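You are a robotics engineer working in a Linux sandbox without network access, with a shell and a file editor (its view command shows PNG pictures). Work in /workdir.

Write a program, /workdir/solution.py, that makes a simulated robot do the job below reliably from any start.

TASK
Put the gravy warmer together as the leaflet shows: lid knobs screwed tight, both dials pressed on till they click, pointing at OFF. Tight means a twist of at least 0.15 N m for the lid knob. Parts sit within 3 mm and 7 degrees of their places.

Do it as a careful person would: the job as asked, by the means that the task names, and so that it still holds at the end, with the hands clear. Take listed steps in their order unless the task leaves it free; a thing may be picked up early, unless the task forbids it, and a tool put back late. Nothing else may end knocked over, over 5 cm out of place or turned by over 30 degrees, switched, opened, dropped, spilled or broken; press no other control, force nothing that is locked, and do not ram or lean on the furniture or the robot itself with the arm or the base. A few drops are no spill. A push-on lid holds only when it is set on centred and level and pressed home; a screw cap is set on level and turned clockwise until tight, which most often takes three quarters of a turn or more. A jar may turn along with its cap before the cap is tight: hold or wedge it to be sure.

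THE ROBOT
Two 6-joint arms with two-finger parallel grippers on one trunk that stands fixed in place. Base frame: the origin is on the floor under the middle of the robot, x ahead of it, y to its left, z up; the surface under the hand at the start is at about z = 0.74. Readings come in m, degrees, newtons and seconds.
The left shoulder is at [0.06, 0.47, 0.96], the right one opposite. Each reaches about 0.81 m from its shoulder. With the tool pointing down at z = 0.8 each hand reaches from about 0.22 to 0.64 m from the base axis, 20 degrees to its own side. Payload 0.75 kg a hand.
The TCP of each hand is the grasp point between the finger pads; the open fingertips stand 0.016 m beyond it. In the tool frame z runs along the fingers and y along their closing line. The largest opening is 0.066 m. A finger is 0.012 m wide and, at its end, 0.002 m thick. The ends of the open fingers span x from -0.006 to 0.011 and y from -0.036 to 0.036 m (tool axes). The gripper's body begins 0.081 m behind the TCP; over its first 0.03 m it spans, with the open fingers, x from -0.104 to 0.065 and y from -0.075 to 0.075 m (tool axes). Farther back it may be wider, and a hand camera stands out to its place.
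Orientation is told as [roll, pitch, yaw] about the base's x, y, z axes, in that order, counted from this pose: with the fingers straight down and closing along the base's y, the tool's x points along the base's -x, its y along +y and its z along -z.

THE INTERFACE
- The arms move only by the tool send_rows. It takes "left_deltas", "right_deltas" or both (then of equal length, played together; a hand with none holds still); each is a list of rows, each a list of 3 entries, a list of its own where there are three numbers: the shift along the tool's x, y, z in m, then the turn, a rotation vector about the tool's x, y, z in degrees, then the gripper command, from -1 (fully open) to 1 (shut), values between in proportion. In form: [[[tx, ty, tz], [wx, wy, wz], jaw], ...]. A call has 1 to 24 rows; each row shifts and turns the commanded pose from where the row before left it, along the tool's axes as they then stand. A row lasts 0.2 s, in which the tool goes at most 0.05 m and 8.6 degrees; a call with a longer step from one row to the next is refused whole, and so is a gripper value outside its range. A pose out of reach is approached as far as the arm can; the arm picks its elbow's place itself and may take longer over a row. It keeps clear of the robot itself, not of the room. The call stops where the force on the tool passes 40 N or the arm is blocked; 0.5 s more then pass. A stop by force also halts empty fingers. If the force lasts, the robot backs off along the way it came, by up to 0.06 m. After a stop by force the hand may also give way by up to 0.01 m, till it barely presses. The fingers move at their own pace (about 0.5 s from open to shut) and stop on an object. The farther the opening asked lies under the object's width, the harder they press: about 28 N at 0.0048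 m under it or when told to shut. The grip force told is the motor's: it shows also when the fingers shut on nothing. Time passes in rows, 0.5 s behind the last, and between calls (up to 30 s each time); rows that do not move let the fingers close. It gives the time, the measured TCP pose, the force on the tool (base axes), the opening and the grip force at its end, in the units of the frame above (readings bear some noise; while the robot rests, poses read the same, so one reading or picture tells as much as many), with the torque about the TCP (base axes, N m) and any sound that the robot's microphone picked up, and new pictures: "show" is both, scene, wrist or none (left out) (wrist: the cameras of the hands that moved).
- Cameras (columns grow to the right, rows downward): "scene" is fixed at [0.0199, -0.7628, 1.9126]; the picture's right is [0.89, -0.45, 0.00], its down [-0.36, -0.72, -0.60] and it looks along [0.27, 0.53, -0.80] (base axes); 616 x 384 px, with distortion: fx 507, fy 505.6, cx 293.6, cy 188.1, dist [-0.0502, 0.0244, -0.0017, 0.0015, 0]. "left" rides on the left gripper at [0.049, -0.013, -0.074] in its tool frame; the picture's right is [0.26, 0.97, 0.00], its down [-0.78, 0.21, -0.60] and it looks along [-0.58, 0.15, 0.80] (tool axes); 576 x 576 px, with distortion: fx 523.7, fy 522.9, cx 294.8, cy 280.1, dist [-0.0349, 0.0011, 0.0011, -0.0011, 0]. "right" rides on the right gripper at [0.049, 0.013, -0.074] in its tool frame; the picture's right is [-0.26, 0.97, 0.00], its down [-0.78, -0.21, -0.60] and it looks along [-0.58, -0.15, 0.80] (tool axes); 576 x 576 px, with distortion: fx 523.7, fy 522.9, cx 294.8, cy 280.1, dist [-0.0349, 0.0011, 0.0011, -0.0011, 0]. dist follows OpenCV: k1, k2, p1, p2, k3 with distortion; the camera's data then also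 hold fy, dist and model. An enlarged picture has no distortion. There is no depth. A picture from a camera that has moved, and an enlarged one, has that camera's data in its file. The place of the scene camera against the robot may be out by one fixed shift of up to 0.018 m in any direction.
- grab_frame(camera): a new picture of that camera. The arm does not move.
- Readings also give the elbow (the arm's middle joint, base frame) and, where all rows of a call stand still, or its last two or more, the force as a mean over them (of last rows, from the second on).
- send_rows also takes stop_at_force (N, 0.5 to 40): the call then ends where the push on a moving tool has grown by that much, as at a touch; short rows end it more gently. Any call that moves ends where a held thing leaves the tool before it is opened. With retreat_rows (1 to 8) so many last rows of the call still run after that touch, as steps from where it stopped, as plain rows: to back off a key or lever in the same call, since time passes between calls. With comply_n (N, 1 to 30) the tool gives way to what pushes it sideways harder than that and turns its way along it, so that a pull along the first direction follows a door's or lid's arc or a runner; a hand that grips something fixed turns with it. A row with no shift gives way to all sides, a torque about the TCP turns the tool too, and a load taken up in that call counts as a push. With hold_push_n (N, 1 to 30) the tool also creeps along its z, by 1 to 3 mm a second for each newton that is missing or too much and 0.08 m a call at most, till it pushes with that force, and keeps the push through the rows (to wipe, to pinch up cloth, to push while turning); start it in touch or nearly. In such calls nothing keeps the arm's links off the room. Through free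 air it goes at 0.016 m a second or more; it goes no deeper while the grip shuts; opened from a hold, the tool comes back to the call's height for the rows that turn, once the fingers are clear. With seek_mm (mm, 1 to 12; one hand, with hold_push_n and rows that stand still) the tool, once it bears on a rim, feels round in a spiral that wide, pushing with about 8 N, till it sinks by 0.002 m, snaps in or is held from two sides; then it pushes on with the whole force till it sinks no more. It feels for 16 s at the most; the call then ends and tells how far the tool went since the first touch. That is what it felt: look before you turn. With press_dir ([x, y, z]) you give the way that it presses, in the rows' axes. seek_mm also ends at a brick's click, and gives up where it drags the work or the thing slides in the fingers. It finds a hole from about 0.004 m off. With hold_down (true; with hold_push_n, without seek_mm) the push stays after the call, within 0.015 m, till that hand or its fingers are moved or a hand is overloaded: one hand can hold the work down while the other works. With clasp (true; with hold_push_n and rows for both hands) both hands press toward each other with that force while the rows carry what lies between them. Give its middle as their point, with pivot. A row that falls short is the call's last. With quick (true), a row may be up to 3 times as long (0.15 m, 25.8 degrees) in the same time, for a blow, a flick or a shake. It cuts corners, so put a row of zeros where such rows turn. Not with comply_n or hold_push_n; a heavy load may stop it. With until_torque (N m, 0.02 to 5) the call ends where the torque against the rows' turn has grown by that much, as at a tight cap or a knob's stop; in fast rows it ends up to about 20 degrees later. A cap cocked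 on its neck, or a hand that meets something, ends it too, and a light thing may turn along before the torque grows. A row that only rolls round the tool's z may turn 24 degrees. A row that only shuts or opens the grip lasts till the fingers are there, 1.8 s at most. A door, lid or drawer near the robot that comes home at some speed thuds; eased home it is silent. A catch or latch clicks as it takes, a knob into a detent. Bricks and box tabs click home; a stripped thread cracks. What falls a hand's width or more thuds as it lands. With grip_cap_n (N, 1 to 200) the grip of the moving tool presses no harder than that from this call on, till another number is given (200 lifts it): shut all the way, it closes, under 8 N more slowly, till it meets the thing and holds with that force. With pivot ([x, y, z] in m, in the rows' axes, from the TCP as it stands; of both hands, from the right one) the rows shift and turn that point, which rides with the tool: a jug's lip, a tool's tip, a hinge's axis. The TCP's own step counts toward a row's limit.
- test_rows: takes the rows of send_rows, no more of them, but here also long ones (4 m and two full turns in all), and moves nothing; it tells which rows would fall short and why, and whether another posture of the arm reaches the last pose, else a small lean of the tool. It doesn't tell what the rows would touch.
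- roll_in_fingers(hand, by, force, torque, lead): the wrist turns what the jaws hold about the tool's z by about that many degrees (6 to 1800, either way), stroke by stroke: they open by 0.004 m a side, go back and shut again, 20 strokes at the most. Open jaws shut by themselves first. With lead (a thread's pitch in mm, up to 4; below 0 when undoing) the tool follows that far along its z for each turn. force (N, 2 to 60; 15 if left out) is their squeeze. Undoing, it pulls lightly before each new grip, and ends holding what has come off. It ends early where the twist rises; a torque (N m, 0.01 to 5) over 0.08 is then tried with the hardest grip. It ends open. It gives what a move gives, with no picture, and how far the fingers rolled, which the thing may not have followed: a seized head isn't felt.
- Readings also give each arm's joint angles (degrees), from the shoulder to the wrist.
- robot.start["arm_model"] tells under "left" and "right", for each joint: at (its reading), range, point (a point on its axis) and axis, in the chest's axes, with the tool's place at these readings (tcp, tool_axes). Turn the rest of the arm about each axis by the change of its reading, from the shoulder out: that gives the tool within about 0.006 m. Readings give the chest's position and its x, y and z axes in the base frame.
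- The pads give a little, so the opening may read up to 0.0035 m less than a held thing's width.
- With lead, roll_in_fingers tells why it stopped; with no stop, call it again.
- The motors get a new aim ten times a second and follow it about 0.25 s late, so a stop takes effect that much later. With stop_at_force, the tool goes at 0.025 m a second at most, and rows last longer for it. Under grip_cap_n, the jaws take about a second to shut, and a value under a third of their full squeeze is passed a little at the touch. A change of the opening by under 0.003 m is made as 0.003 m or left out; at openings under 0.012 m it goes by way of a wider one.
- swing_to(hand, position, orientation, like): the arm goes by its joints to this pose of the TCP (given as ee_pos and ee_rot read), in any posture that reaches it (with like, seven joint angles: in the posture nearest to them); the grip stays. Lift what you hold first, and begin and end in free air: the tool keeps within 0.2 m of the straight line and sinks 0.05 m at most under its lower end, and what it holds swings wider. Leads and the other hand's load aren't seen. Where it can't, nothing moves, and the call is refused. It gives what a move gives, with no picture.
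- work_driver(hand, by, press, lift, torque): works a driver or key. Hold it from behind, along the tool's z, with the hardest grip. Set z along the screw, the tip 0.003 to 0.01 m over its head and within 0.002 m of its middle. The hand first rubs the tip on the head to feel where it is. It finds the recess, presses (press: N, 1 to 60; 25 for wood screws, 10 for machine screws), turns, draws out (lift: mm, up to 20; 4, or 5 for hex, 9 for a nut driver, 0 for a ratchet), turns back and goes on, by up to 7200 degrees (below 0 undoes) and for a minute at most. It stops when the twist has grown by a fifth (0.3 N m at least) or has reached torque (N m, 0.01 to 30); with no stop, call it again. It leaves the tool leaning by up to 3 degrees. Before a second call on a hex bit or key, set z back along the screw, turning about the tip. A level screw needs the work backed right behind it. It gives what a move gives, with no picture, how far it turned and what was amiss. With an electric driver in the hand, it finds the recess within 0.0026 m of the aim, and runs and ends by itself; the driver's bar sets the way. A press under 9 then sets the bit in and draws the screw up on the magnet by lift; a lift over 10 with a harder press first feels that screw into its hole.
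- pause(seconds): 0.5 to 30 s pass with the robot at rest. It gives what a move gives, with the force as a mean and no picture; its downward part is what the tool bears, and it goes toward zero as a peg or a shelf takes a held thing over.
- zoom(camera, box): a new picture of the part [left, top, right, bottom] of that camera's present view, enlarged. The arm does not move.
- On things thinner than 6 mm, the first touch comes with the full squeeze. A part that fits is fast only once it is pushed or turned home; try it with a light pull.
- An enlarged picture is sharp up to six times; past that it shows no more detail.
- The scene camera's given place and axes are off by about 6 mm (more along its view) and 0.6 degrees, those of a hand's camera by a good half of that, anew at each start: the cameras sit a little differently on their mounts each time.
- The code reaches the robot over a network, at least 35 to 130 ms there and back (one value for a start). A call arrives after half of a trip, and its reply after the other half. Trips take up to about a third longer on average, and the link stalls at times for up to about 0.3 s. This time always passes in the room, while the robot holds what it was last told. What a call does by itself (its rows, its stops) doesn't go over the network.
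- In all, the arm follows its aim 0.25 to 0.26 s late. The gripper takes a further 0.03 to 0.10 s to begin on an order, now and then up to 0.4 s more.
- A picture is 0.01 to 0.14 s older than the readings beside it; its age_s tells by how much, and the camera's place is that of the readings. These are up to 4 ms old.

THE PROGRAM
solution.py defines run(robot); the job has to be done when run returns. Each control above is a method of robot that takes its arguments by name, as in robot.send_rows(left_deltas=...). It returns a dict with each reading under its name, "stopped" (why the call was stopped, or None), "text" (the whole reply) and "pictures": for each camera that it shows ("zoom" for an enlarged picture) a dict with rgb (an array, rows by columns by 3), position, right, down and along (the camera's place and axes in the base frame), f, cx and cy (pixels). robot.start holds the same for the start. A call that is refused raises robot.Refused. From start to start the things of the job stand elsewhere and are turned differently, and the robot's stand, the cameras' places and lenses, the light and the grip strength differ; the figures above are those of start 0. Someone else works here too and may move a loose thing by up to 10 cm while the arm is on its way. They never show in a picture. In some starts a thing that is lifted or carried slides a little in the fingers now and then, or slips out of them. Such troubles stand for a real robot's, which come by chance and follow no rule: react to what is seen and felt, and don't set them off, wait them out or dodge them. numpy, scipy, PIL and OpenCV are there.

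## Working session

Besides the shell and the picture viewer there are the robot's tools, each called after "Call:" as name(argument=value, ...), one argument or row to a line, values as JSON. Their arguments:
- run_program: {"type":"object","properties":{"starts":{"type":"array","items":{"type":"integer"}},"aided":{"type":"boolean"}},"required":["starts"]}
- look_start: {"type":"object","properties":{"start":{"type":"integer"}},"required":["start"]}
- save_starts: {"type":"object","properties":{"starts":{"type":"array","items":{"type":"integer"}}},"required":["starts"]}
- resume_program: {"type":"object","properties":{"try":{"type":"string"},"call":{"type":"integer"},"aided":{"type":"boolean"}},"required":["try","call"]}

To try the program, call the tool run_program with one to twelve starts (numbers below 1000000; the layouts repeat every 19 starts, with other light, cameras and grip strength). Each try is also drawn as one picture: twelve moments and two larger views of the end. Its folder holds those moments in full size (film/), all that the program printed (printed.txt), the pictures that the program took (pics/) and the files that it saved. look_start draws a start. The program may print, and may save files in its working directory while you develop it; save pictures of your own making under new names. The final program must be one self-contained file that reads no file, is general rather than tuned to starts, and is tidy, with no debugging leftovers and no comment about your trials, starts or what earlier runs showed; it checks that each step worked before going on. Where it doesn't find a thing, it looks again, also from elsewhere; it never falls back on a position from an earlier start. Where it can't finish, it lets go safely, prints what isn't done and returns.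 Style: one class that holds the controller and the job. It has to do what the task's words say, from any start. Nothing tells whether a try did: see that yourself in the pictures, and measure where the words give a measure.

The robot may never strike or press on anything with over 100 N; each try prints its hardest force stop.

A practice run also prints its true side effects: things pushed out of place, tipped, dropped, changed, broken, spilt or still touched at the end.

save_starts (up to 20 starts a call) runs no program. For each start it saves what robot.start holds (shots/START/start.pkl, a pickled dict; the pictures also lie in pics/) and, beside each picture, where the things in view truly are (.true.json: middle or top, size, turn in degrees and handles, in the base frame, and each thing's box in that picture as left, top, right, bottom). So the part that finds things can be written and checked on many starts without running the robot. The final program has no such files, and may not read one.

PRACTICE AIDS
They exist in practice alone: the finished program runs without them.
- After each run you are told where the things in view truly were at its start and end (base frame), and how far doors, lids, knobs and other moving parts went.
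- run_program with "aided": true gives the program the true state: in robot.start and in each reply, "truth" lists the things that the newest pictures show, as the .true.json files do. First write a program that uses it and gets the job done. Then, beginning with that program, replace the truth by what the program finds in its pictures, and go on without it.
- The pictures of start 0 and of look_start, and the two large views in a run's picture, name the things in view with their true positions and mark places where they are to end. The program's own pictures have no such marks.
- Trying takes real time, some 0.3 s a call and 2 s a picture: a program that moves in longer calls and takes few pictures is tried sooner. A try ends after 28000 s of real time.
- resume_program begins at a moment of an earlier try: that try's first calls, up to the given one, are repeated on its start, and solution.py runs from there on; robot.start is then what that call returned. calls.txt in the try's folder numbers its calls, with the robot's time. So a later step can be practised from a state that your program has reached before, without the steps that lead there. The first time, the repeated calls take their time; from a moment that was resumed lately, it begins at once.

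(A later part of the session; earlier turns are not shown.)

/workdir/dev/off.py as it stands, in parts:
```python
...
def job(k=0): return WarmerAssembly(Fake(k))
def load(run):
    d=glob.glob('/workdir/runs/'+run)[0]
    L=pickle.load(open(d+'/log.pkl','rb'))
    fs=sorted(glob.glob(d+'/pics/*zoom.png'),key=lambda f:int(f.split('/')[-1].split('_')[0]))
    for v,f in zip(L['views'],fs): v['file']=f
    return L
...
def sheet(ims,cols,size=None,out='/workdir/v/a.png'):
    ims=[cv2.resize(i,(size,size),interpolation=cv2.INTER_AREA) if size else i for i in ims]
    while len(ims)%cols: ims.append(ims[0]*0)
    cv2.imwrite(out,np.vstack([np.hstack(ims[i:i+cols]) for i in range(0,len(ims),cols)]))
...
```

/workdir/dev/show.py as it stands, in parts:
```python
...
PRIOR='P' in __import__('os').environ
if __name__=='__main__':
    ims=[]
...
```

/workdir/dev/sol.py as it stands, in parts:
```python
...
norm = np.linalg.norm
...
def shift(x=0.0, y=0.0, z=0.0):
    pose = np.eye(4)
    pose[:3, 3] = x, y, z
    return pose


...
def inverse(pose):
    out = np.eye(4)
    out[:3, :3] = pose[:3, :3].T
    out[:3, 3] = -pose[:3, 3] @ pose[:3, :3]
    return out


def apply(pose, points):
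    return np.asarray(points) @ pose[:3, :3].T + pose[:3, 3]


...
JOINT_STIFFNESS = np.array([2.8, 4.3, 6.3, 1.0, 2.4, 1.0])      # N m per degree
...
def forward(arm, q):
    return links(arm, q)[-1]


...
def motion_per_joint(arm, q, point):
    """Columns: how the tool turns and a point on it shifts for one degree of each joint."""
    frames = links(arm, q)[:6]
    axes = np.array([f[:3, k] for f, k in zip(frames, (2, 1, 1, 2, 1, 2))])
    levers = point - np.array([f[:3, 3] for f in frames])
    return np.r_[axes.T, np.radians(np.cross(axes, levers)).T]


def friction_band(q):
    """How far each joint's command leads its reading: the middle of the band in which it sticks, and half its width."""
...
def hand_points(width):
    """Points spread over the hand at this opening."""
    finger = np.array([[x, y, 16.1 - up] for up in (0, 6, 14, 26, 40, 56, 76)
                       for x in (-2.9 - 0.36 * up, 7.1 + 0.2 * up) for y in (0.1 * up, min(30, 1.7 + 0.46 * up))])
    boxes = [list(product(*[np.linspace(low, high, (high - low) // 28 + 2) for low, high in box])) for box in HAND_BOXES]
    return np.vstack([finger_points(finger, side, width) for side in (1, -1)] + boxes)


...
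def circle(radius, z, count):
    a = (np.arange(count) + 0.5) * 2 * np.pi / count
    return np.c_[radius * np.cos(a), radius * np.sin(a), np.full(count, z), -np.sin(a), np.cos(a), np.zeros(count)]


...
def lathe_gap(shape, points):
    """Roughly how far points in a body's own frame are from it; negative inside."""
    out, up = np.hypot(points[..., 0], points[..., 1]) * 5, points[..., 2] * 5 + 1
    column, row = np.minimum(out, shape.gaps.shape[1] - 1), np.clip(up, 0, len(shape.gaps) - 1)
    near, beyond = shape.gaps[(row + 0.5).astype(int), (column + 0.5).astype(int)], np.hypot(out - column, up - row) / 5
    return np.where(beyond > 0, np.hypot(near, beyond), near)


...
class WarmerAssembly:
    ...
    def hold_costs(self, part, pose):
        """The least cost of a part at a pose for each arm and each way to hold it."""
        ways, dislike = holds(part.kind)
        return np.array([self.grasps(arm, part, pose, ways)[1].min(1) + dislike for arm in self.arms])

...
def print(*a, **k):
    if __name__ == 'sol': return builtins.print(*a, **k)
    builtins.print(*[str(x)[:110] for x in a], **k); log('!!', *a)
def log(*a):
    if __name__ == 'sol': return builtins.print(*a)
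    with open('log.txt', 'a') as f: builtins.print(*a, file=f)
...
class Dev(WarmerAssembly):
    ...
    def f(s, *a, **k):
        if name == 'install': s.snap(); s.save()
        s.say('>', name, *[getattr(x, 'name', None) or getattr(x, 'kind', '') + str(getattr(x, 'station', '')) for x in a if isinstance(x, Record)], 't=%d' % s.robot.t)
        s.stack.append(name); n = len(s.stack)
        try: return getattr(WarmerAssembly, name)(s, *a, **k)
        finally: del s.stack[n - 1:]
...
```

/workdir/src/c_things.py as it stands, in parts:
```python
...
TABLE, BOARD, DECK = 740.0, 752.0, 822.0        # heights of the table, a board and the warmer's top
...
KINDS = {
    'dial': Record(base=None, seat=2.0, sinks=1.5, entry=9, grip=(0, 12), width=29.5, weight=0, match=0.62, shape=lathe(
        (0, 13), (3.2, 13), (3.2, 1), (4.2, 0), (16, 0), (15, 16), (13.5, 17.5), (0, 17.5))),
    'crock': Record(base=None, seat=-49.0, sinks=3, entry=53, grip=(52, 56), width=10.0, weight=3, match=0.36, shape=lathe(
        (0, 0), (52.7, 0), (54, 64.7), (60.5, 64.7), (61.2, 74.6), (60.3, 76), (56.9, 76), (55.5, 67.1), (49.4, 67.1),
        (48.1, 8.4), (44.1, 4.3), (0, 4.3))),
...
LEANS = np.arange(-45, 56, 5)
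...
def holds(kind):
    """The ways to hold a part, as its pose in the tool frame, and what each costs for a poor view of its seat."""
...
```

View /workdir/v/a.png

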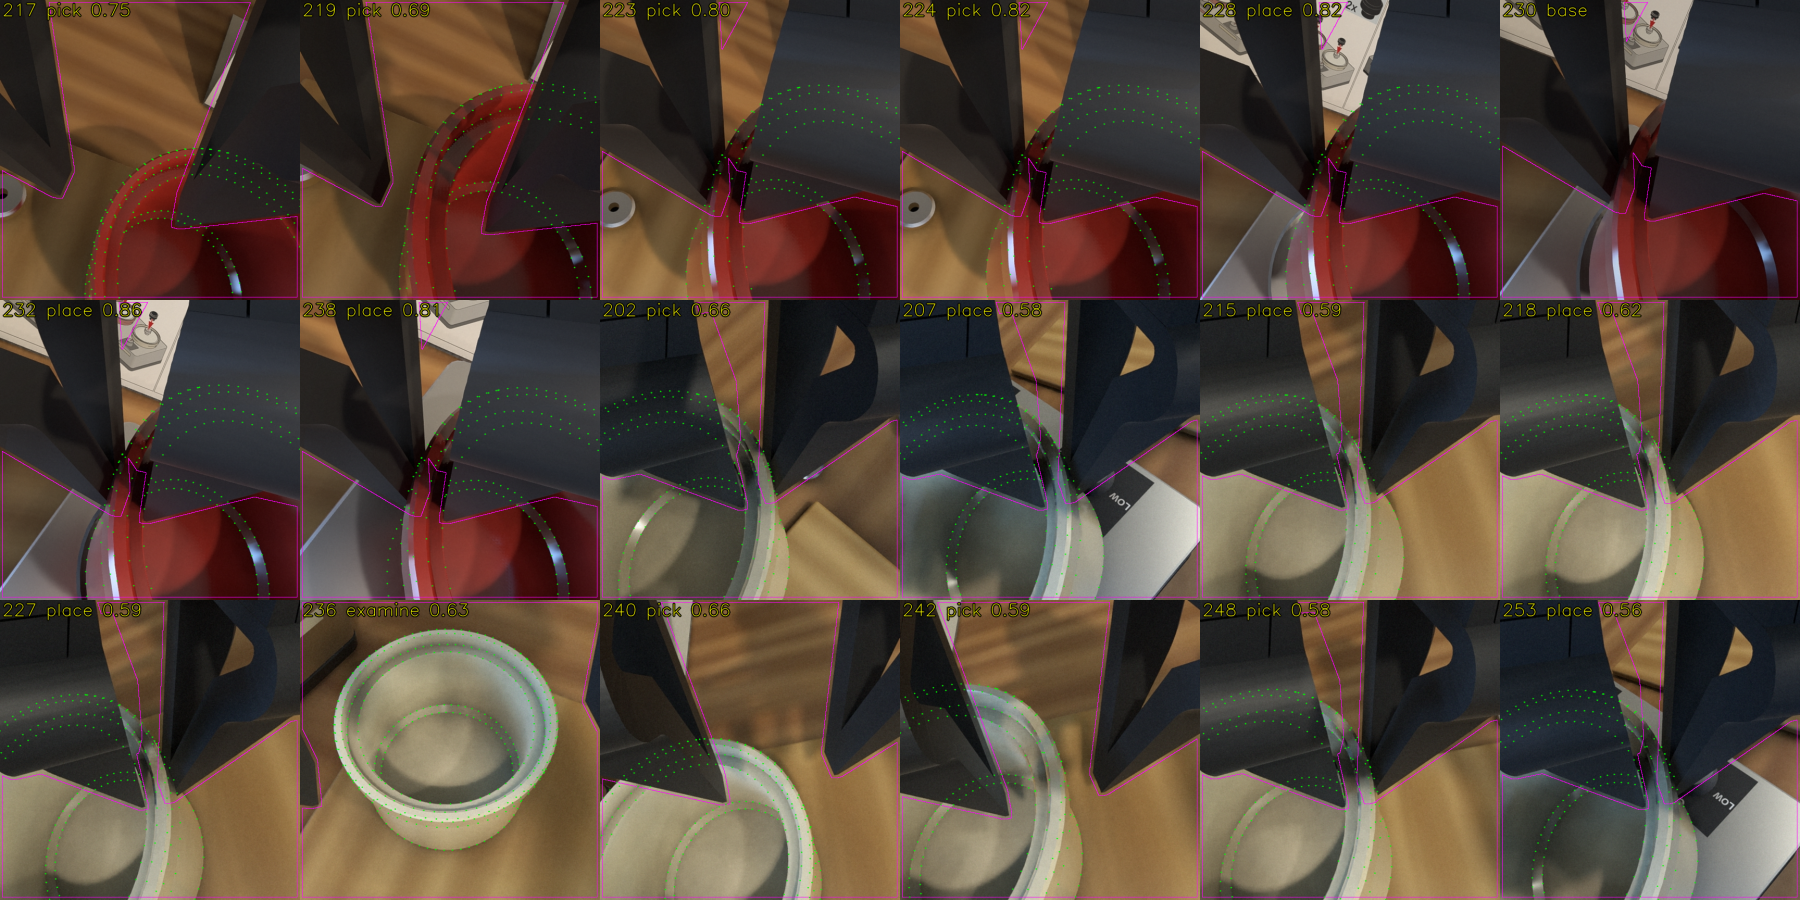

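```bash
cd /workdir/dev; free -m; dmesg 2>/dev/null | grep -i -c "killed process"; cat > q.py <<'E'
from off import *
r=sorted(glob.glob('/workdir/runs/*_start'+sys.argv[1]))[-1].split('/')[-1]
L=load(r); n=sys.argv[2]
for e in L['log']:
    if int(sys.argv[3])<=e['n']<=int(sys.argv[4]) and e['call']!='zoom':
        print(e['n'],e['call'][:5],np.array(e[n+'_ee_pos'])*1000,np.delete(e[n+'_joint angles'],2)*[a for a in L['arms'] if a.name==n][0].signs,'F',np.array(e[n+'_wrist_force']),e[n+'_torque'],'w %.1f'%(e[n+'_width']*1000),(e['stopped'] or '')[:20],e.get('heard') or '')
E
python3 q.py 102 right 200 211; sed -n 203,209p ../runs/016_start102/calls.txt | cut -c1-400; python3 q.py 97 left 297 304
```

```text
               total        used        free      shared  buff/cache   available
Mem:            3984         355        3593          13         262        3629
Swap:              0           0           0
0
200 send_ [ 600.8 -247.4  818.4] [18.2 53.3 51.9 12.9 70.1 40. ] F [ 4.1  1.9 -0.5] [-0.1, 0.1, -0.06] w 9.6  
201 send_ [ 601.3 -247.3  885.3] [18.3 49.8 45.7 12.3 79.6 42.8] F [ 2.3  0.2 -9.7] [-0.16, -0.23, -0.05] w 9.6  
203 send_ [ 601.2 -248.3  964.6] [18.2 51.7 26.7 12.1 96.4 46.5] F [-21.3  -6.2  -7.7] [-0.05, -0.15, -0.03] w 9.6  
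204 send_ [397.1  57.3 942.1] [58.7 58.1 18.9 -4.2 89.3 92.2] F [ 4.   7.8 -2.8] [-0.26, 0.25, 0.02] w 9.6  
205 send_ [346.6  92.9 932.3] [65.2 58.9 19.5 -7.  87.2 99.4] F [ 6.8 14.9 -1.7] [-0.32, 0.3, 0.03] w 9.6  
206 send_ [351.6 104.4 913.6] [ 65.2  60.2  20.9  -6.9  82.1 100.2] F [ -8.  -16.8  -4.8] [0.08, 0.04, 0.05] w 9.6  
208 send_ [352.4 107.4 898.8] [ 64.9  53.   38.6  -6.1  67.4 101.1] F [ -8.5 -19.4  -4.9] [0.06, 0.04, 0.02] w 9.4 stopped in row 8 (ri 
209 swing [351.6 106.1 899. ] [ 64.9  52.7  39.2  -6.   67.3 101.1] F [ -9.1 -20.5  -5.4] [0.07, -0.06, 0.0] w 9.4  
210 send_ [340.   82.4 961.2] [64.9 52.2 27.  -5.5 86.  99.1] F [-0.3 -1.1 -3.5] [-0.16, 0.05, 0.01] w 9.2 stopped in row 11 (r 
211 swing [340.1  82.2 961.8] [64.9 52.5 26.2 -5.6 86.7 99.1] F [4.2 8.5 1.7] [-0.34, 0.26, -0.01] w 9.2  
203 403.4 s send_rows
204 409.0 s send_rows
205 411.2 s send_rows
206 413.0 s send_rows
207 413.3 s zoom
208 416.5 s send_rows
209 417.5 s swing_to
297 send_ [554.   20.3 899.4] [-40.6  60.4  24.7  -6.1  71.7  59.7] F [ 15.5 -14.1  -4.2] [0.1, 0.27, 0.0] w 8.6  
298 send_ [555.5  21.2 899.5] [-40.4  61.4  22.7  -6.   72.9  59.7] F [ 2.5 -2.9  1.2] [0.21, 0.47, -0.03] w 8.6  
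299 send_ [552.3  20.2 880.8] [-40.7  64.1  20.3  -6.   74.5  59.7] F [ 10.7 -10.4  -3.9] [0.2, 0.36, -0.06] w 8.6  
300 send_ [558.3  21.5 915.2] [-40.3  64.4  13.9  -5.9  78.   59.7] F [ 2.1 -3.2 -3.4] [0.23, 0.37, -0.01] w 8.4  
301 send_ [556.3  22.3 896. ] [-40.3  65.6  14.6  -5.8  77.8  59.7] F [-1.3  1.1 -0.7] [0.03, 0.34, 0.01] w 8.4  
302 send_ [550.6  23.5 854. ] [-40.7  63.5  26.4  -5.7  70.2  60.3] F [-12.5  11.4  -6.6] [-0.22, -0.13, -0.02] w 8.4 stopped in row 6 (le 
303 swing [551.3  23.6 851.8] [-40.6  63.4  27.1  -5.6  69.5  60.4] F [ 14.9 -12.1  -1.6] [0.11, 0.21, -0.11] w 8.4  
304 send_ [546.3  36.7 868.4] [-40.3  63.7  22.5  -4.6  77.4  59.6] F [ 6.7 -4.4  0.5] [0.17, 0.34, 0.04] w 8.4 stopped in row 8 (le 
```

View /workdir/runs/016_start102/film.png

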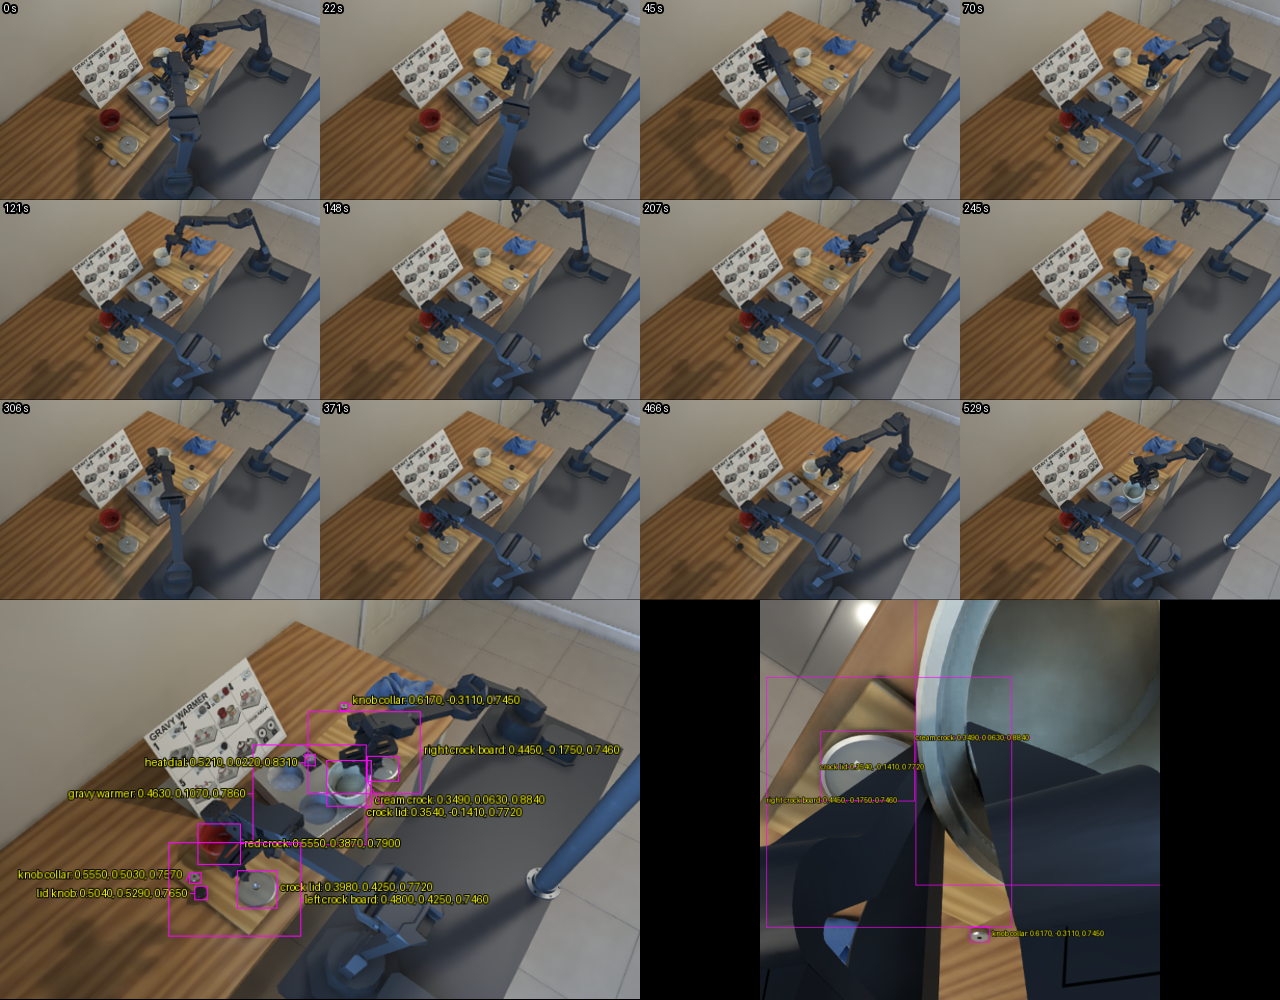

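```bash
cd /workdir/dev; cat > s5.py <<'E'
from off import *
R=[]
for d in glob.glob('/workdir/runs/016_*/log.pkl'):
    L=pickle.load(open(d,'rb')); last={}
    for e in L['log']:
        if e['call']!='send_rows': continue
        for a in L['arms']:
            q=np.delete(e[a.name+'_joint angles'],2)
            if a.name in last and abs(q-last[a.name]).max()>.5: R.append((q[2],min(q[2],last[a.name][2]),norm(e[a.name+'_wrist_force']),bool(e['stopped']),q[2]-last[a.name][2],q[1]-last[a.name][1]))
            last[a.name]=q
R=np.array(R)
for lo in range(10,80,5):
    m=(R[:,0]>=lo)&(R[:,0]<lo+5); k=(R[:,1]>=lo)&(R[:,1]<lo+5)
    if m.any(): print(lo,m.sum(),np.percentile(R[m,2],[50,90,100]),'stops',R[k,3].sum(),'of',k.sum())
print(R[R[:,3]>0])
j=job(0); j.state[24:]=-500,0,DECK,0
p=j.parts[2]; p.pose=shift(560,470,752)
ways,dis=holds('crock'); pts=hand_points(38)
print(LEANS); print(np.array([lathe_gap(KINDS['crock'].shape,apply(inverse(w),pts)).min() for w in ways[:21]])); pts=hand_points(10);print(np.array([lathe_gap(KINDS['crock'].shape,apply(inverse(w),pts)).min() for w in ways[:21]]))
print(j.hold_costs(p,p.pose)[0][:21])
E
python3 s5.py
```

```text
10 6 [5.3 6.2 6.2] stops 1.0 of 9
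15 20 [10.3 15.6 16.7] stops 0.0 of 27
20 48 [12.2 21.8 26. ] stops 15.0 of 56
25 29 [17.8 26.8 31.3] stops 2.0 of 31
30 70 [19.  26.  30.1] stops 0.0 of 92
35 132 [23.  27.1 31.5] stops 0.0 of 148
40 192 [18.9 25.5 29.3] stops 0.0 of 234
45 340 [20.3 23.9 28.6] stops 0.0 of 413
50 231 [17.7 23.1 28.5] stops 0.0 of 241
55 115 [14.7 21.2 23.7] stops 0.0 of 120
60 91 [16.5 20.  21.2] stops 0.0 of 92
65 81 [15.7 18.5 20.1] stops 0.0 of 88
70 119 [12.1 16.5 18.5] stops 0.0 of 114
75 64 [14.2 20.2 27.5] stops 1.0 of 33
[[ 78.8  78.8   4.5   1.   -0.3   0.3]
 [ 26.4  14.6  18.2   1.   11.8  -2.1]
 [ 22.5  22.5   8.    1.   -3.9   0.2]
 [ 23.9  22.5  19.7   1.    1.4  -0.3]
 [ 23.5  23.5  10.2   1.   -0.4  -0.1]
 [ 21.9  21.9   6.4   1.   -1.6   0.3]
 [ 20.6  20.6   9.2   1.   -1.   -0.4]
 [ 24.8  20.6  10.7   1.    4.2  -0.2]
 [ 22.3  22.3  11.3   1.   -2.5  -0.5]
 [ 24.1  22.3  11.2   1.    1.8  -1. ]
 [ 38.6  20.9  21.7   1.   17.7  -7.2]
 [ 27.   27.    3.7   1.  -11.6  -0.8]
 [ 25.4  21.4   6.9   1.    4.   -0.5]
 [ 22.9  22.9  16.4   1.   -2.5  -0.5]
 [ 22.9  22.9   5.7   1.    0.   -0.7]
 [ 22.7  22.7   8.    1.   -0.2  -0.5]
 [ 23.5  22.7   5.5   1.    0.8  -0.4]
 [ 25.9  23.5  20.7   1.    2.4  -1. ]
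 [ 25.2  25.2  14.1   1.   -0.7  -0.5]]
[-45 -40 -35 -30 -25 -20 -15 -10  -5   0   5  10  15  20  25  30  35  40  45  50  55]
[ 5.1  5.8  7.6 10.  10.6 10.6 10.7 10.8 10.9 11.  10.9 10.8 10.7 10.6 10.6 10.5 10.5  9.9  8.2  7.3  4.1]
[-1.2 -0.8  0.6  0.4  0.3  0.2 -0.2 -0.4 -0.6  0.4 -0.2  0.2  0.2  0.4  0.6  0.6  0.8  0.8 -1.  -2.  -2.4]
[2.4 1.7 0.9 0.7 0.6 0.4 0.3 0.3 0.2 0.2 0.1 0.1 0.1 0.1 0.2 0.3 0.4 0.5 0.7 1.1 4.4]
```

```bash
cd /workdir/dev; ./lg 100 | grep -E "^!!|install" | cut -c1-90 | head -20;  ./lg 100 | grep -B32 -m1 "does not go down" | head -22| cut -c1-130
```

```text
74 > install dial1 t=151
132 > install dial0 t=266
185 > install crock1 t=349
221 > install crock0 t=413
261 > install lid1 t=479
!! lid on the cream side: the lid does not go down
!! lid on the cream side: the lid does not sit right
485 > install lid0 t=803
522 > install collar1 t=860
565 > install collar0 t=923
605 > install knob1 t=981
!! knob on the cream side: the knob does not get tight
!! knob on the cream side: the seat of the knob is not where it was
!! knob on the cream side: the knob does not go down
!! knob on the cream side: the right arm was stopped: stopped in row 9 (right hand): the f
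!! knob on the cream side: the right arm cannot get at the knob
!! knob on the cream side: the right arm cannot get at the knob
!! knob on the cream side: the right arm cannot get at the knob
!! Stopped: the knob on the cream side could not be fitted.
!! While drawing back: the right arm cannot get at the knob.
296   base [0. 0. 0.] 0.00/0
297   glide [-0.3 0.3 -1.3] F [2.4 2.5 3.3]
298   m lid 0.76/190  d [-0. -0. -0.] tilt 0.1 w [73.1 22.9 30.7] T [-3.7 -0.7 0.2] 0 -17.0
298   settle 0 [-0.3 0.3 -0.3] [-0.3 0.3 -0.3]
299   glide [-0.8 -0.3 -1.4] F [3.7 2.7 3.8]
300   glide [-0.3 0.1 3.5] F [14.8 12.1 -2.3]
301   m lid 0.79/191  d [0. -0. -0.] tilt 0.6 w [73.1 23. 19.] T [-3.7 -0.6 -0.1] 1 -17.0
302   glide [1. 0.7 -1.3] F [-17.1 -17.8 -4.3]
303   m lid 0.72/190  d [-0. 0. 0.] tilt 0.3 w [72.6 24.3 55.7] T [-4. -0.2 0.2] 0 -17.0
304   glide [0.6 0.8 3.6] F [20.7 19.9 -0.2]
305   base [0. 0. 0.] 0.00/0
306   glide [-1.6 0.6 -1.8] F [-0.1 -0.1 3.5]
307   m lid 0.79/190  d [-0. -0. 0.] tilt 0.3 w [72.8 23.1 30.2] T [-4. -0.1 -0.3] 0 -17.0
313   settle 6 [-1.6 0.5 -0.8] [0.7 -0. -0.7]
314   glide [0.4 1. 3.6] F [1.1 1.6 3.3]
315   glide [-0. 0.5 -0.5] F [-18.2 -17.2 -4.7]
316   m lid 0.73/190  d [0. 0. -0.] tilt 0.3 w [72.7 24.8 56.5] T [-3.5 -1. 0.4] 0 -17.0
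317   glide [-0.6 -2.3 -6.2] F [4.4 4.5 2.]
318   base [-0. 0. 0.] 0.07/2
319   glide [-0.7 0.7 3.8] F [21.8 19.8 -1.3]
320   m lid 0.77/190  d [-0. -0. 0.] tilt 0.4 w [71.4 21.8 35.8] T [-3.5 -0.4 0.1] 0 -17.0
326   settle 6 [-0.6 0.7 4.8] [-0.7 1.9 2.9]
```

```bash
cd /workdir/dev; python3 q.py 100 right 295 328 | cut -c1-120; ./lg 100 605 700 | grep -v -E "learn|settle [01]|closed" | cut -c1-125 | head -60
```

```text
295 send_ [514.4 -35.8 899.1] [44.  52.6 38.2 -1.  73.5 -6.9] F [19.5 18.  -1.1] [-0.21, 0.14, -0.04] w 17.0  
297 send_ [516.4 -36.4 884.3] [43.9 53.5 39.3 -1.1 71.7 -6.7] F [2.4 2.5 3.3] [-0.22, 0.2, -0.01] w 17.0  
299 send_ [516.  -36.8 872.2] [43.9 54.1 40.2 -1.2 70.6 -6.9] F [3.7 2.7 3.8] [-0.14, 0.23, -0.06] w 17.0  
300 send_ [516.4 -36.3 872.5] [43.9 53.6 41.1 -1.3 69.7 -6.6] F [14.8 12.1 -2.3] [-0.24, 0.2, 0.04] w 17.0  
302 send_ [517.9 -35.8 909.3] [44.  55.  31.4 -1.7 78.6 -6.6] F [-17.1 -17.8  -4.3] [0.24, -0.13, 0.01] w 17.0  
304 send_ [517.4 -35.7 901.2] [44.  54.6 33.6 -1.7 76.7 -6.5] F [20.7 19.9 -0.2] [-0.21, 0.14, 0.0] w 17.0  
306 send_ [516.9 -35.8 883.8] [44.  55.  36.2 -1.5 74.2 -6.6] F [-0.1 -0.1  3.5] [-0.19, 0.14, -0.03] w 17.0  
308 send_ [517.8 -35.2 881.3] [44.  55.1 36.7 -1.6 73.4 -6.6] F [15.  15.2  0.1] [-0.13, 0.22, 0.0] w 17.0  
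309 send_ [518.5 -34.9 886.8] [44.  54.5 36.8 -1.6 73.3 -6.6] F [14.4 15.  -2.7] [0.21, -0.16, -0.01] w 17.0  
310 send_ [517.  -36.3 884.4] [44.  54.3 37.5 -1.6 73.2 -6.6] F [5.8 5.9 2.9] [-0.19, 0.15, -0.02] w 17.0  
311 send_ [518.1 -36.7 881.3] [43.9 54.3 38.2 -1.6 72.4 -6.6] F [13.7 13.9 -1. ] [-0.17, 0.11, -0.04] w 17.0  
312 send_ [517.1 -37.3 884. ] [44.  53.8 38.5 -1.7 72.5 -6.6] F [ 0.1 -1.  -7.2] [0.15, -0.14, 0.03] w 17.0  
313 send_ [518.5 -36.4 883.9] [44.  53.8 38.8 -2.  71.8 -6.6] F [12.3 10.4 -0.3] [-0.13, 0.24, -0.04] w 17.0  
314 send_ [518.7 -35.4 877.1] [43.9 54.8 37.9 -1.5 72.  -6.7] F [1.1 1.6 3.3] [-0.27, 0.21, -0.03] w 17.0  
315 send_ [518.4 -36.1 910.1] [43.8 55.1 31.2 -1.3 78.7 -6.8] F [-18.2 -17.2  -4.7] [0.18, -0.11, -0.03] w 17.0  
317 send_ [518.  -38.5 891.4] [43.8 54.9 34.8 -1.8 76.  -6.5] F [4.4 4.5 2. ] [-0.18, 0.26, -0.01] w 17.0  
319 send_ [515.4 -34.5 889.4] [44.2 54.1 37.  -1.5 73.8 -6.6] F [21.8 19.8 -1.3] [-0.17, 0.2, 0.03] w 17.0  
321 send_ [514.4 -35.5 879.9] [44.2 54.  38.9 -1.5 72.2 -6.6] F [8.5 8.8 1.3] [-0.18, 0.12, -0.05] w 17.0  
322 send_ [514.6 -35.2 890.3] [44.2 52.4 40.2 -1.5 71.4 -6.6] F [18.3 17.8 -1.1] [-0.11, -0.01, 0.0] w 17.0  
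323 send_ [514.6 -38.3 877.8] [44.  52.2 43.  -1.5 69.  -6.7] F [ 3.   3.  -0.7] [0.04, -0.02, 0.04] w 17.0  
324 send_ [516.8 -36.7 888.2] [44.  51.3 43.  -1.7 68.5 -6.8] F [16.5 15.4 -1. ] [-0.2, 0.17, -0.05] w 17.0  
325 send_ [513.4 -33.1 887.5] [44.4 51.2 43.4 -1.8 68.2 -6.8] F [-2.2 -2.6  0.6] [0.05, 0.04, 0.02] w 17.0  
326 send_ [514.1 -33.8 887.5] [44.4 51.2 43.4 -1.9 68.2 -6.7] F [-5.3 -4.9  0.9] [-0.02, 0.12, 0.03] w 17.0  
327 send_ [516.5 -33.1 878. ] [44.2 54.7 38.1 -1.6 71.9 -6.2] F [-11.7 -11.   -1. ] [0.17, -0.12, 0.04] w 17.0  
328 send_ [515.7 -33.7 907.6] [44.2 55.2 31.3 -1.4 78.7 -6.7] F [-18.1 -16.3  -4.9] [0.15, -0.22, -0.02] w 17.0  
605   m collar 0.90/205  d [1.4 -1.2 0.5] tilt 0.2 w [-75.1 23.7 38.2] T [-3.8 -0.3 -0.9] 0 -17.0
605 route knob 0 cost 0.1 left lean 15 direct 0.3s
605 route knob 1 cost 0.4 right lean 20 direct 0.3s
605 route knob 0 cost 0.7 left lean 35 direct 0.2s
605 route knob 1 cost 2.7 right lean 50 direct 0.2s
605 > install knob1 t=981
605  route knob 1 cost 0.4 right lean 20 direct 0.3s
605  > inspect right collar1 t=981
609   m crock 0.83/242  d [-0.7 -0.2 -0.7] tilt 0.1 w [73.4 23.1 -52.3] T [-3.7 -1.7 -0.4] 0 -84.0
610   m lid 0.78/289  d [-0.6 -0.1 -0.8] tilt 0.1 w [72.1 20.9 15.4] T [-2.6 -1.1 -0.8] 0 17.0
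611   m collar 0.92/204  d [-0.6 -0.1 -0.8] tilt 0.1 w [71. 21.6 37.3] T [-2.4 -2.2 -0.] 0 -117.0
611  > examine right knob1 t=993
613   m knob 0.92/187  d [-0. -0.7 1.2] tilt 0.3 [571.5 -433.3 740.5] T [-2.4 0.3 -0.5] 0 12.0
613  > pick right knob1 t=999
617   m knob 0.85/197  d [-1.2 -1. 0.5] tilt 0.2 [570.3 -434.3 741.1] T [-1.2 1.4 -1.1] 0 12.0
619   m knob 0.85/190  d [-0.3 -0.3 0.2] tilt 0.1 [569.9 -434.6 741.3] T [-0.9 1.6 -1.3] 0 12.0
625   settle 6 [1. 1.4 -0.6] [-0. 0.3 -0.2]
629   m knob 0.90/145  d [0.6 0.8 0.4] tilt 0.4 [571.3 -431.5 765.4] T [-1.2 1.5 -1.4] 0 12.0
629  > place right t=1020
631   m knob 0.83/145  d [-0. -0. 0.] tilt 0.3 w [71.9 20.1 95.3] T [-3.8 -0.4 0.] 0 89.0
632   glide [1.4 1.2 3.5] F [16.5 15.3 2.1]
633   base [1. -0.8 0.1] 0.73/157
634   glide [-0.5 1.7 -6.6] F [-3.8 -3.3 1.5]
635   m knob 0.83/145  d [0. 0. -0.] tilt 0.2 w [71.3 21.3 56.] T [-4.1 -1. -0.7] 0 90.0
641   settle 6 [-0.6 1.7 -5.6] [-1.1 0.4 -0.3]
642   glide [-0.6 0.7 2.3] F [16.5 16.5 2.3]
643   glide [-1.1 1.2 -3.6] F [-16.2 -16.1 -3.8]
644   m knob 0.87/145  d [-0. -0. 0.] tilt 0.3 w [71.8 20.8 84.] T [-3.5 -0.4 0.3] 0 90.0
645   glide [-0.7 1.2 -0.8] F [18.3 18.2 1.6]
646   base [0.4 -1.2 -0.2] 0.81/155
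647   glide [-0.3 1. 3.1] F [15.7 15.7 1.4]
648   m knob 0.86/145  d [-0. 0. 0.] tilt 0.1 w [72.2 21.1 65.4] T [-3.7 -1. -1.1] 0 89.0
650   glide [0.6 -0.3 -1.3] F [7.2 6.2 11.2]
651   glide [0.2 -0.5 -0.7] F [17. 16.2 0.5]
652   m knob 0.79/145  d [-0. 0. 0.] tilt 0.0 w [73.7 21.6 51.1] T [-3.3 -0.4 0.1] 0 90.0
652  > start_thread right t=1052
653   orbit 0..-50 push 5 twist 0.15 [1.2 0. -0.4] F [-12.8 -17.7 5.1] w 32.5
658  > inspect right knob1 t=1065
661   m crock 0.84/225  d [0.4 0.1 0.5] tilt 0.0 w [73.2 23.6 -51.8] T [-4.3 -2. -0.9] 0 -84.0
662   m lid 0.88/184  d [0.2 -0.6 0.4] tilt 0.2 w [72.6 21.2 15.7] T [-2.9 -1.7 -1.2] 0 17.0
663   m collar 0.87/132  d [-0.2 -1.4 0.4] tilt 0.1 w [72.4 21.5 37.7] T [-3.3 -1.9 -0.5] 0 -118.0
664   m knob 0.83/206  d [-0.9 1.5 0.5] tilt 0.1 w [72.2 21.9 51.2] T [-3.6 -2.1 0.] 0 39.0
664  > screw_down knob1 t=1068
664   stance right lean 40 350.0 460.0
668   m knob 0.84/183  d [-0.9 -2.3 -0.8] tilt 0.2 w [74.6 21. 50.4] T [-2.7 0.2 0.8] 0 39.0
670   m knob 0.81/218  d [0. -0.1 0.7] tilt 0.1 w [74.7 21. 51.1] T [-2.7 0.4 0.1] 0 39.0
672   settle 2 [-1.4 1.6 -1.9] [0.1 0.4 -1.3]
673   orbit 370..350 push 0 twist 0.23 [0.6 0.1 -0.5] F [-10.8 -16. -0.8] w 60.5
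676   m knob 0.78/214  d [0.1 0.8 0.8] tilt 0.3 w [73.9 21.2 51.9] T [-2.8 -0.4 -0.7] 0 39.0
681   settle 5 [-1.7 1.8 -0.7] [-0.3 -0.8 1.]
684   orbit 460..405 push 6 twist 0.01 [-1.5 -1.9 -4.3] F [8.7 7.9 2.3] w 32.5
685   orbit 405..350 push 6 twist 0.31 [-0.1 -0.7 -5.2] F [-10.5 -15.4 3.8] w 32.3
690   m knob 0.83/215  d [0.6 -0.8 -0.8] tilt 0.3 w [74.7 21.8 51.2] T [-3.4 -0.6 -0.9] 0 -69.0
694   orbit 460..405 push 6 twist 0.03 [-1.5 -2.3 -1.5] F [11.7 10.3 0.4] w 32.6
695   orbit 405..350 push 6 twist 0.30 [0.8 -1.3 -2.5] F [-9.9 -16.4 5.1] w 32.6
700   m knob 0.80/216  d [0.1 -0. -0.1] tilt 0.3 w [74.7 21.9 51.1] T [-3.5 -0.6 -0.9] 0 -179.0
```

View /workdir/runs/016_start100/film.png

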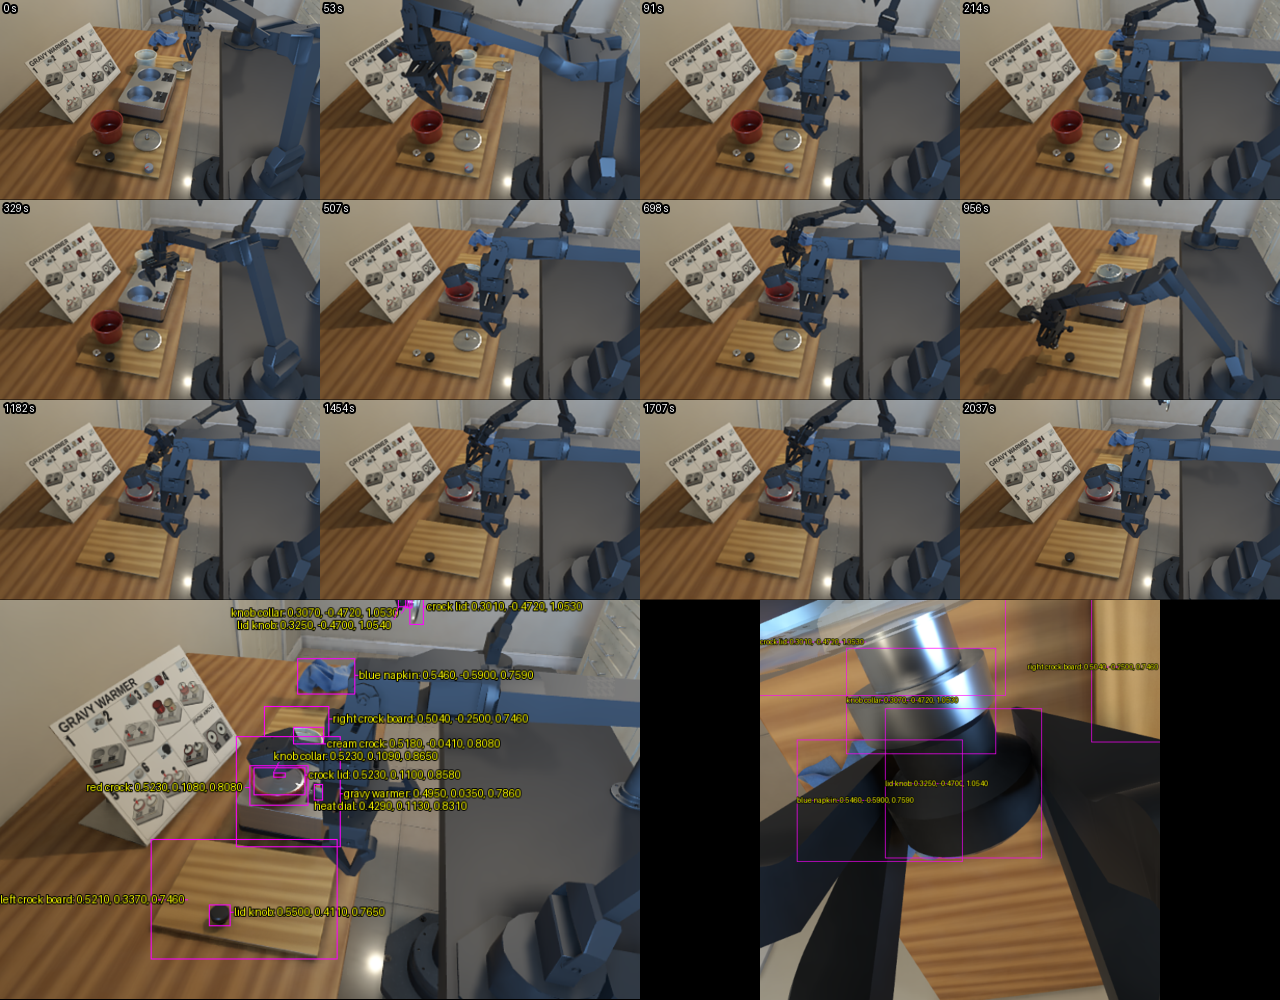

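```bash
cd /workdir/dev; cat plot.py; cat > s6.py <<'E'
from off import *
def panel(x,y,c,xr,yr,t,W=440,H=300):
    im=np.full((H,W,3),255,np.uint8); f=lambda a,b:(int((a-xr[0])/(xr[1]-xr[0])*W),int((yr[1]-b)/(yr[1]-yr[0])*H))
    for g in np.arange(np.ceil(yr[0]/yr[2])*yr[2],yr[1],yr[2]): cv2.line(im,f(xr[0],g),f(xr[1],g),(0,0,0) if abs(g)<1e-6 else (210,210,210)); cv2.putText(im,'%g'%round(g,3),f(xr[0],g),0,.35,(0,0,0))
    for g in np.arange(np.ceil(xr[0]/xr[2])*xr[2],xr[1],xr[2]): cv2.line(im,f(g,yr[0]),f(g,yr[1]),(225,225,225)); cv2.putText(im,'%g'%round(g,3),(f(g,0)[0],H-3),0,.35,(0,0,0))
    for a,b,k in zip(x,y,c): cv2.circle(im,f(a,b),1,[(0,0,220),(220,0,0),(0,160,0),(0,150,220),(180,0,180),(150,150,0),(0,0,0),(130,130,130)][int(k)%8],-1)
    cv2.putText(im,t,(40,14),0,.5,(0,0,0)); cv2.rectangle(im,(0,0),(W-1,H-1),(0,0,0)); return im
if __name__=='__main__':
  ims=[]
  for r in ('016_start100','016_start101','016_start104'):
    L=load(r)
    for a in L['arms']:
        R=[]; E={e['n']:e for e in L['log']}; Q=lambda e:np.delete(e[a.name+'_joint angles'],2)*a.signs
        for v in L['views']:
            if v['arm']==a.name and E[v['n']-1]['call']=='send_rows':
                e=E[v['n']-1]; k=v['n']-2
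                while E[k]['call']=='zoom': k-=1
                dq=Q(e)-Q(E[k]); m,h=friction_band(v['q']); J=motion_per_joint(a,v['q'],forward(a,v['q'])[:3,3])
                tau=-np.r_[e[a.name+'_torque'],np.array(e[a.name+'_wrist_force'])*57.3e-3]@J
                R.append(np.r_[dq,v['cmd']-v['q']-m,h,tau,v['q'],v['n']])
        R=np.array(R)
        for jn in (1,2):
            s=np.sign(R[:,jn]); m=abs(R[:,jn])>.25
            ims.append(panel(R[m,26],(R[:,6+jn]-s*R[:,12+jn])[m],((s>0)+2*(abs(R[:,jn])<1.5))[m],(20,130,20),(-1.2,1.2,.2),'%s %s j%d'%(r[-3:],a.name,jn)))
  sheet(ims,4)
E
python3 s6.py
```

```text
import numpy as np,cv2
COL=[(200,0,0),(0,0,220),(0,150,0),(0,140,200),(160,0,160),(120,120,0),(0,0,0),(120,120,120)]
def panel(series,title='',w=320,h=240,line=True):
    im=np.full((h,w,3),255,'u1');a=np.vstack([np.c_[x,y] for x,y in series]);lo,hi=a.min(0),a.max(0)+1e-9
    f=lambda x,y:(int(35+(x-lo[0])/(hi[0]-lo[0])*(w-45)),int(h-20-(y-lo[1])/(hi[1]-lo[1])*(h-40)))
    for k,(x,y) in enumerate(series):
        P=[f(*p) for p in zip(x,y)]
        for p in P: cv2.circle(im,p,2,COL[k%8],-1)
        if line: cv2.polylines(im,[np.array(P)],False,COL[k%8],1,cv2.LINE_AA)
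    T=lambda s,p:cv2.putText(im,s,p,0,.4,(0,0,0),1,cv2.LINE_AA)
    T(title,(60,12));T('%.3g'%lo[1],(0,h-20));T('%.3g'%hi[1],(0,22));T('%.4g'%lo[0],(35,h-4));T('%.4g'%hi[0],(w-45,h-4))
    return im
def grid(ps,cols,out='v/a.png'):
    while len(ps)%cols: ps=ps+[ps[0]*0+255]
    cv2.imwrite(out,np.vstack([np.hstack(ps[i:i+cols]) for i in range(0,len(ps),cols)]))
```

View /workdir/v/a.png

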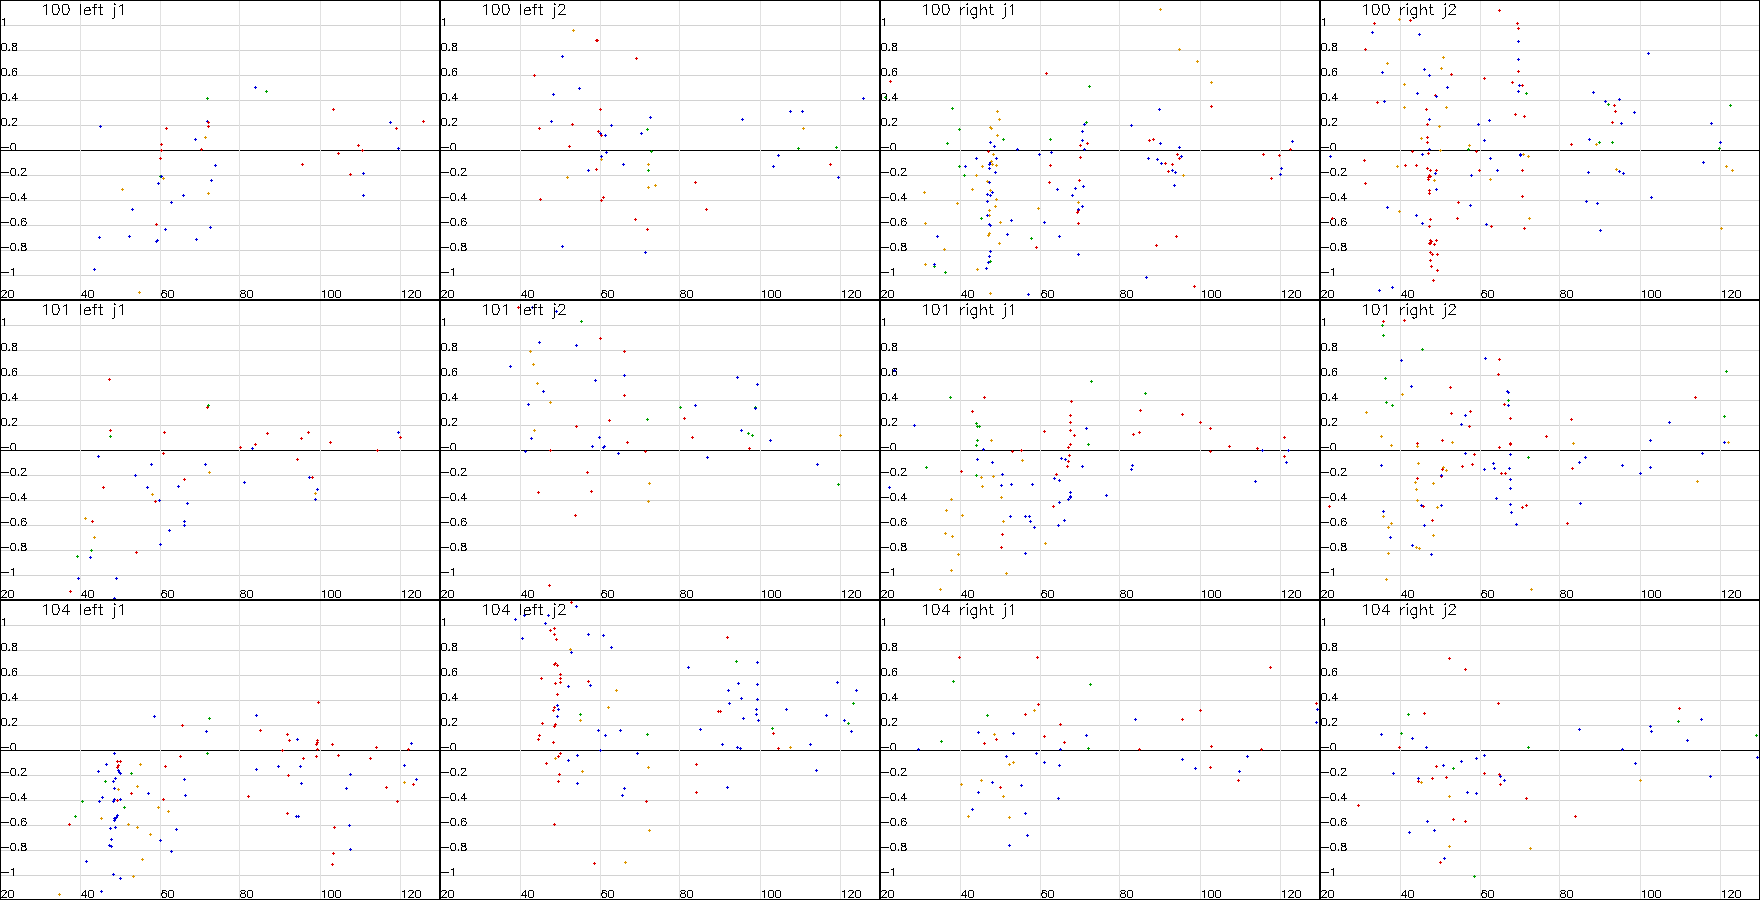

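```bash
cd /workdir/dev; cat > s7.py <<'E'
from s6 import *
ims=[]
for r in ('016_start100','016_start101','016_start104'):
    L=load(r)
    for a in L['arms']:
        R=[]; E={e['n']:e for e in L['log']}; Q=lambda e:np.delete(e[a.name+'_joint angles'],2)*a.signs
        for v in L['views']:
            if v['arm']==a.name and E[v['n']-1]['call']=='send_rows':
                e=E[v['n']-1]; m,h=friction_band(v['q']); J=motion_per_joint(a,v['q'],forward(a,v['q'])[:3,3])
                tau=-np.r_[e[a.name+'_torque'],np.array(e[a.name+'_wrist_force'])*57.3e-3]@J
                R.append(np.r_[v['q']-Q(e),v['cmd']-v['q']-m,h,tau,v['q'],v['n']])
        R=np.array(R); m=R[:,26]>42
        print(r,a.name,'refine sd',R[:,:6].std(0).round(3).tolist(),'k',[round(1/np.polyfit(R[m,18+k],R[m,6+k],1)[0],2) for k in range(6)])
        for jn in (1,2):
            res=R[:,6+jn]-R[:,18+jn]/JOINT_STIFFNESS[jn]
            ims.append(panel(R[:,30],res,np.digitize(R[:,26],[42,55,80]),(0,1200,200),(-1.2,1.2,.2),'%s %s j%d'%(r[-3:],a.name,jn)))
sheet(ims,4)
E
python3 s7.py
```

```text
016_start100 left refine sd [0.029, 0.027, 0.025, 0.011, 0.019, 0.0] k [np.float64(6.92), np.float64(32.02), np.float64(7.19), np.float64(2.14), np.float64(-28.01), np.float64(0.56)]
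016_start100 right refine sd [0.027, 0.028, 0.022, 0.009, 0.02, 0.0] k [np.float64(68.91), np.float64(6.48), np.float64(5.67), np.float64(0.87), np.float64(-9.69), np.float64(-0.21)]
016_start101 left refine sd [0.026, 0.028, 0.022, 0.009, 0.019, 0.0] k [np.float64(44.34), np.float64(22.78), np.float64(6.74), np.float64(-122.14), np.float64(-32.08), np.float64(-3.35)]
016_start101 right refine sd [0.027, 0.026, 0.018, 0.008, 0.018, 0.0] k [np.float64(18.52), np.float64(7.78), np.float64(9.62), np.float64(14.82), np.float64(41.82), np.float64(-1.53)]
016_start104 left refine sd [0.026, 0.025, 0.024, 0.01, 0.02, 0.0] k [np.float64(24.22), np.float64(75.73), np.float64(7.9), np.float64(-18.84), np.float64(-11.56), np.float64(5.31)]
016_start104 right refine sd [0.028, 0.025, 0.02, 0.01, 0.019, 0.0] k [np.float64(16.05), np.float64(5.21), np.float64(8.2), np.float64(6.75), np.float64(77.04), np.float64(-2.7)]
```

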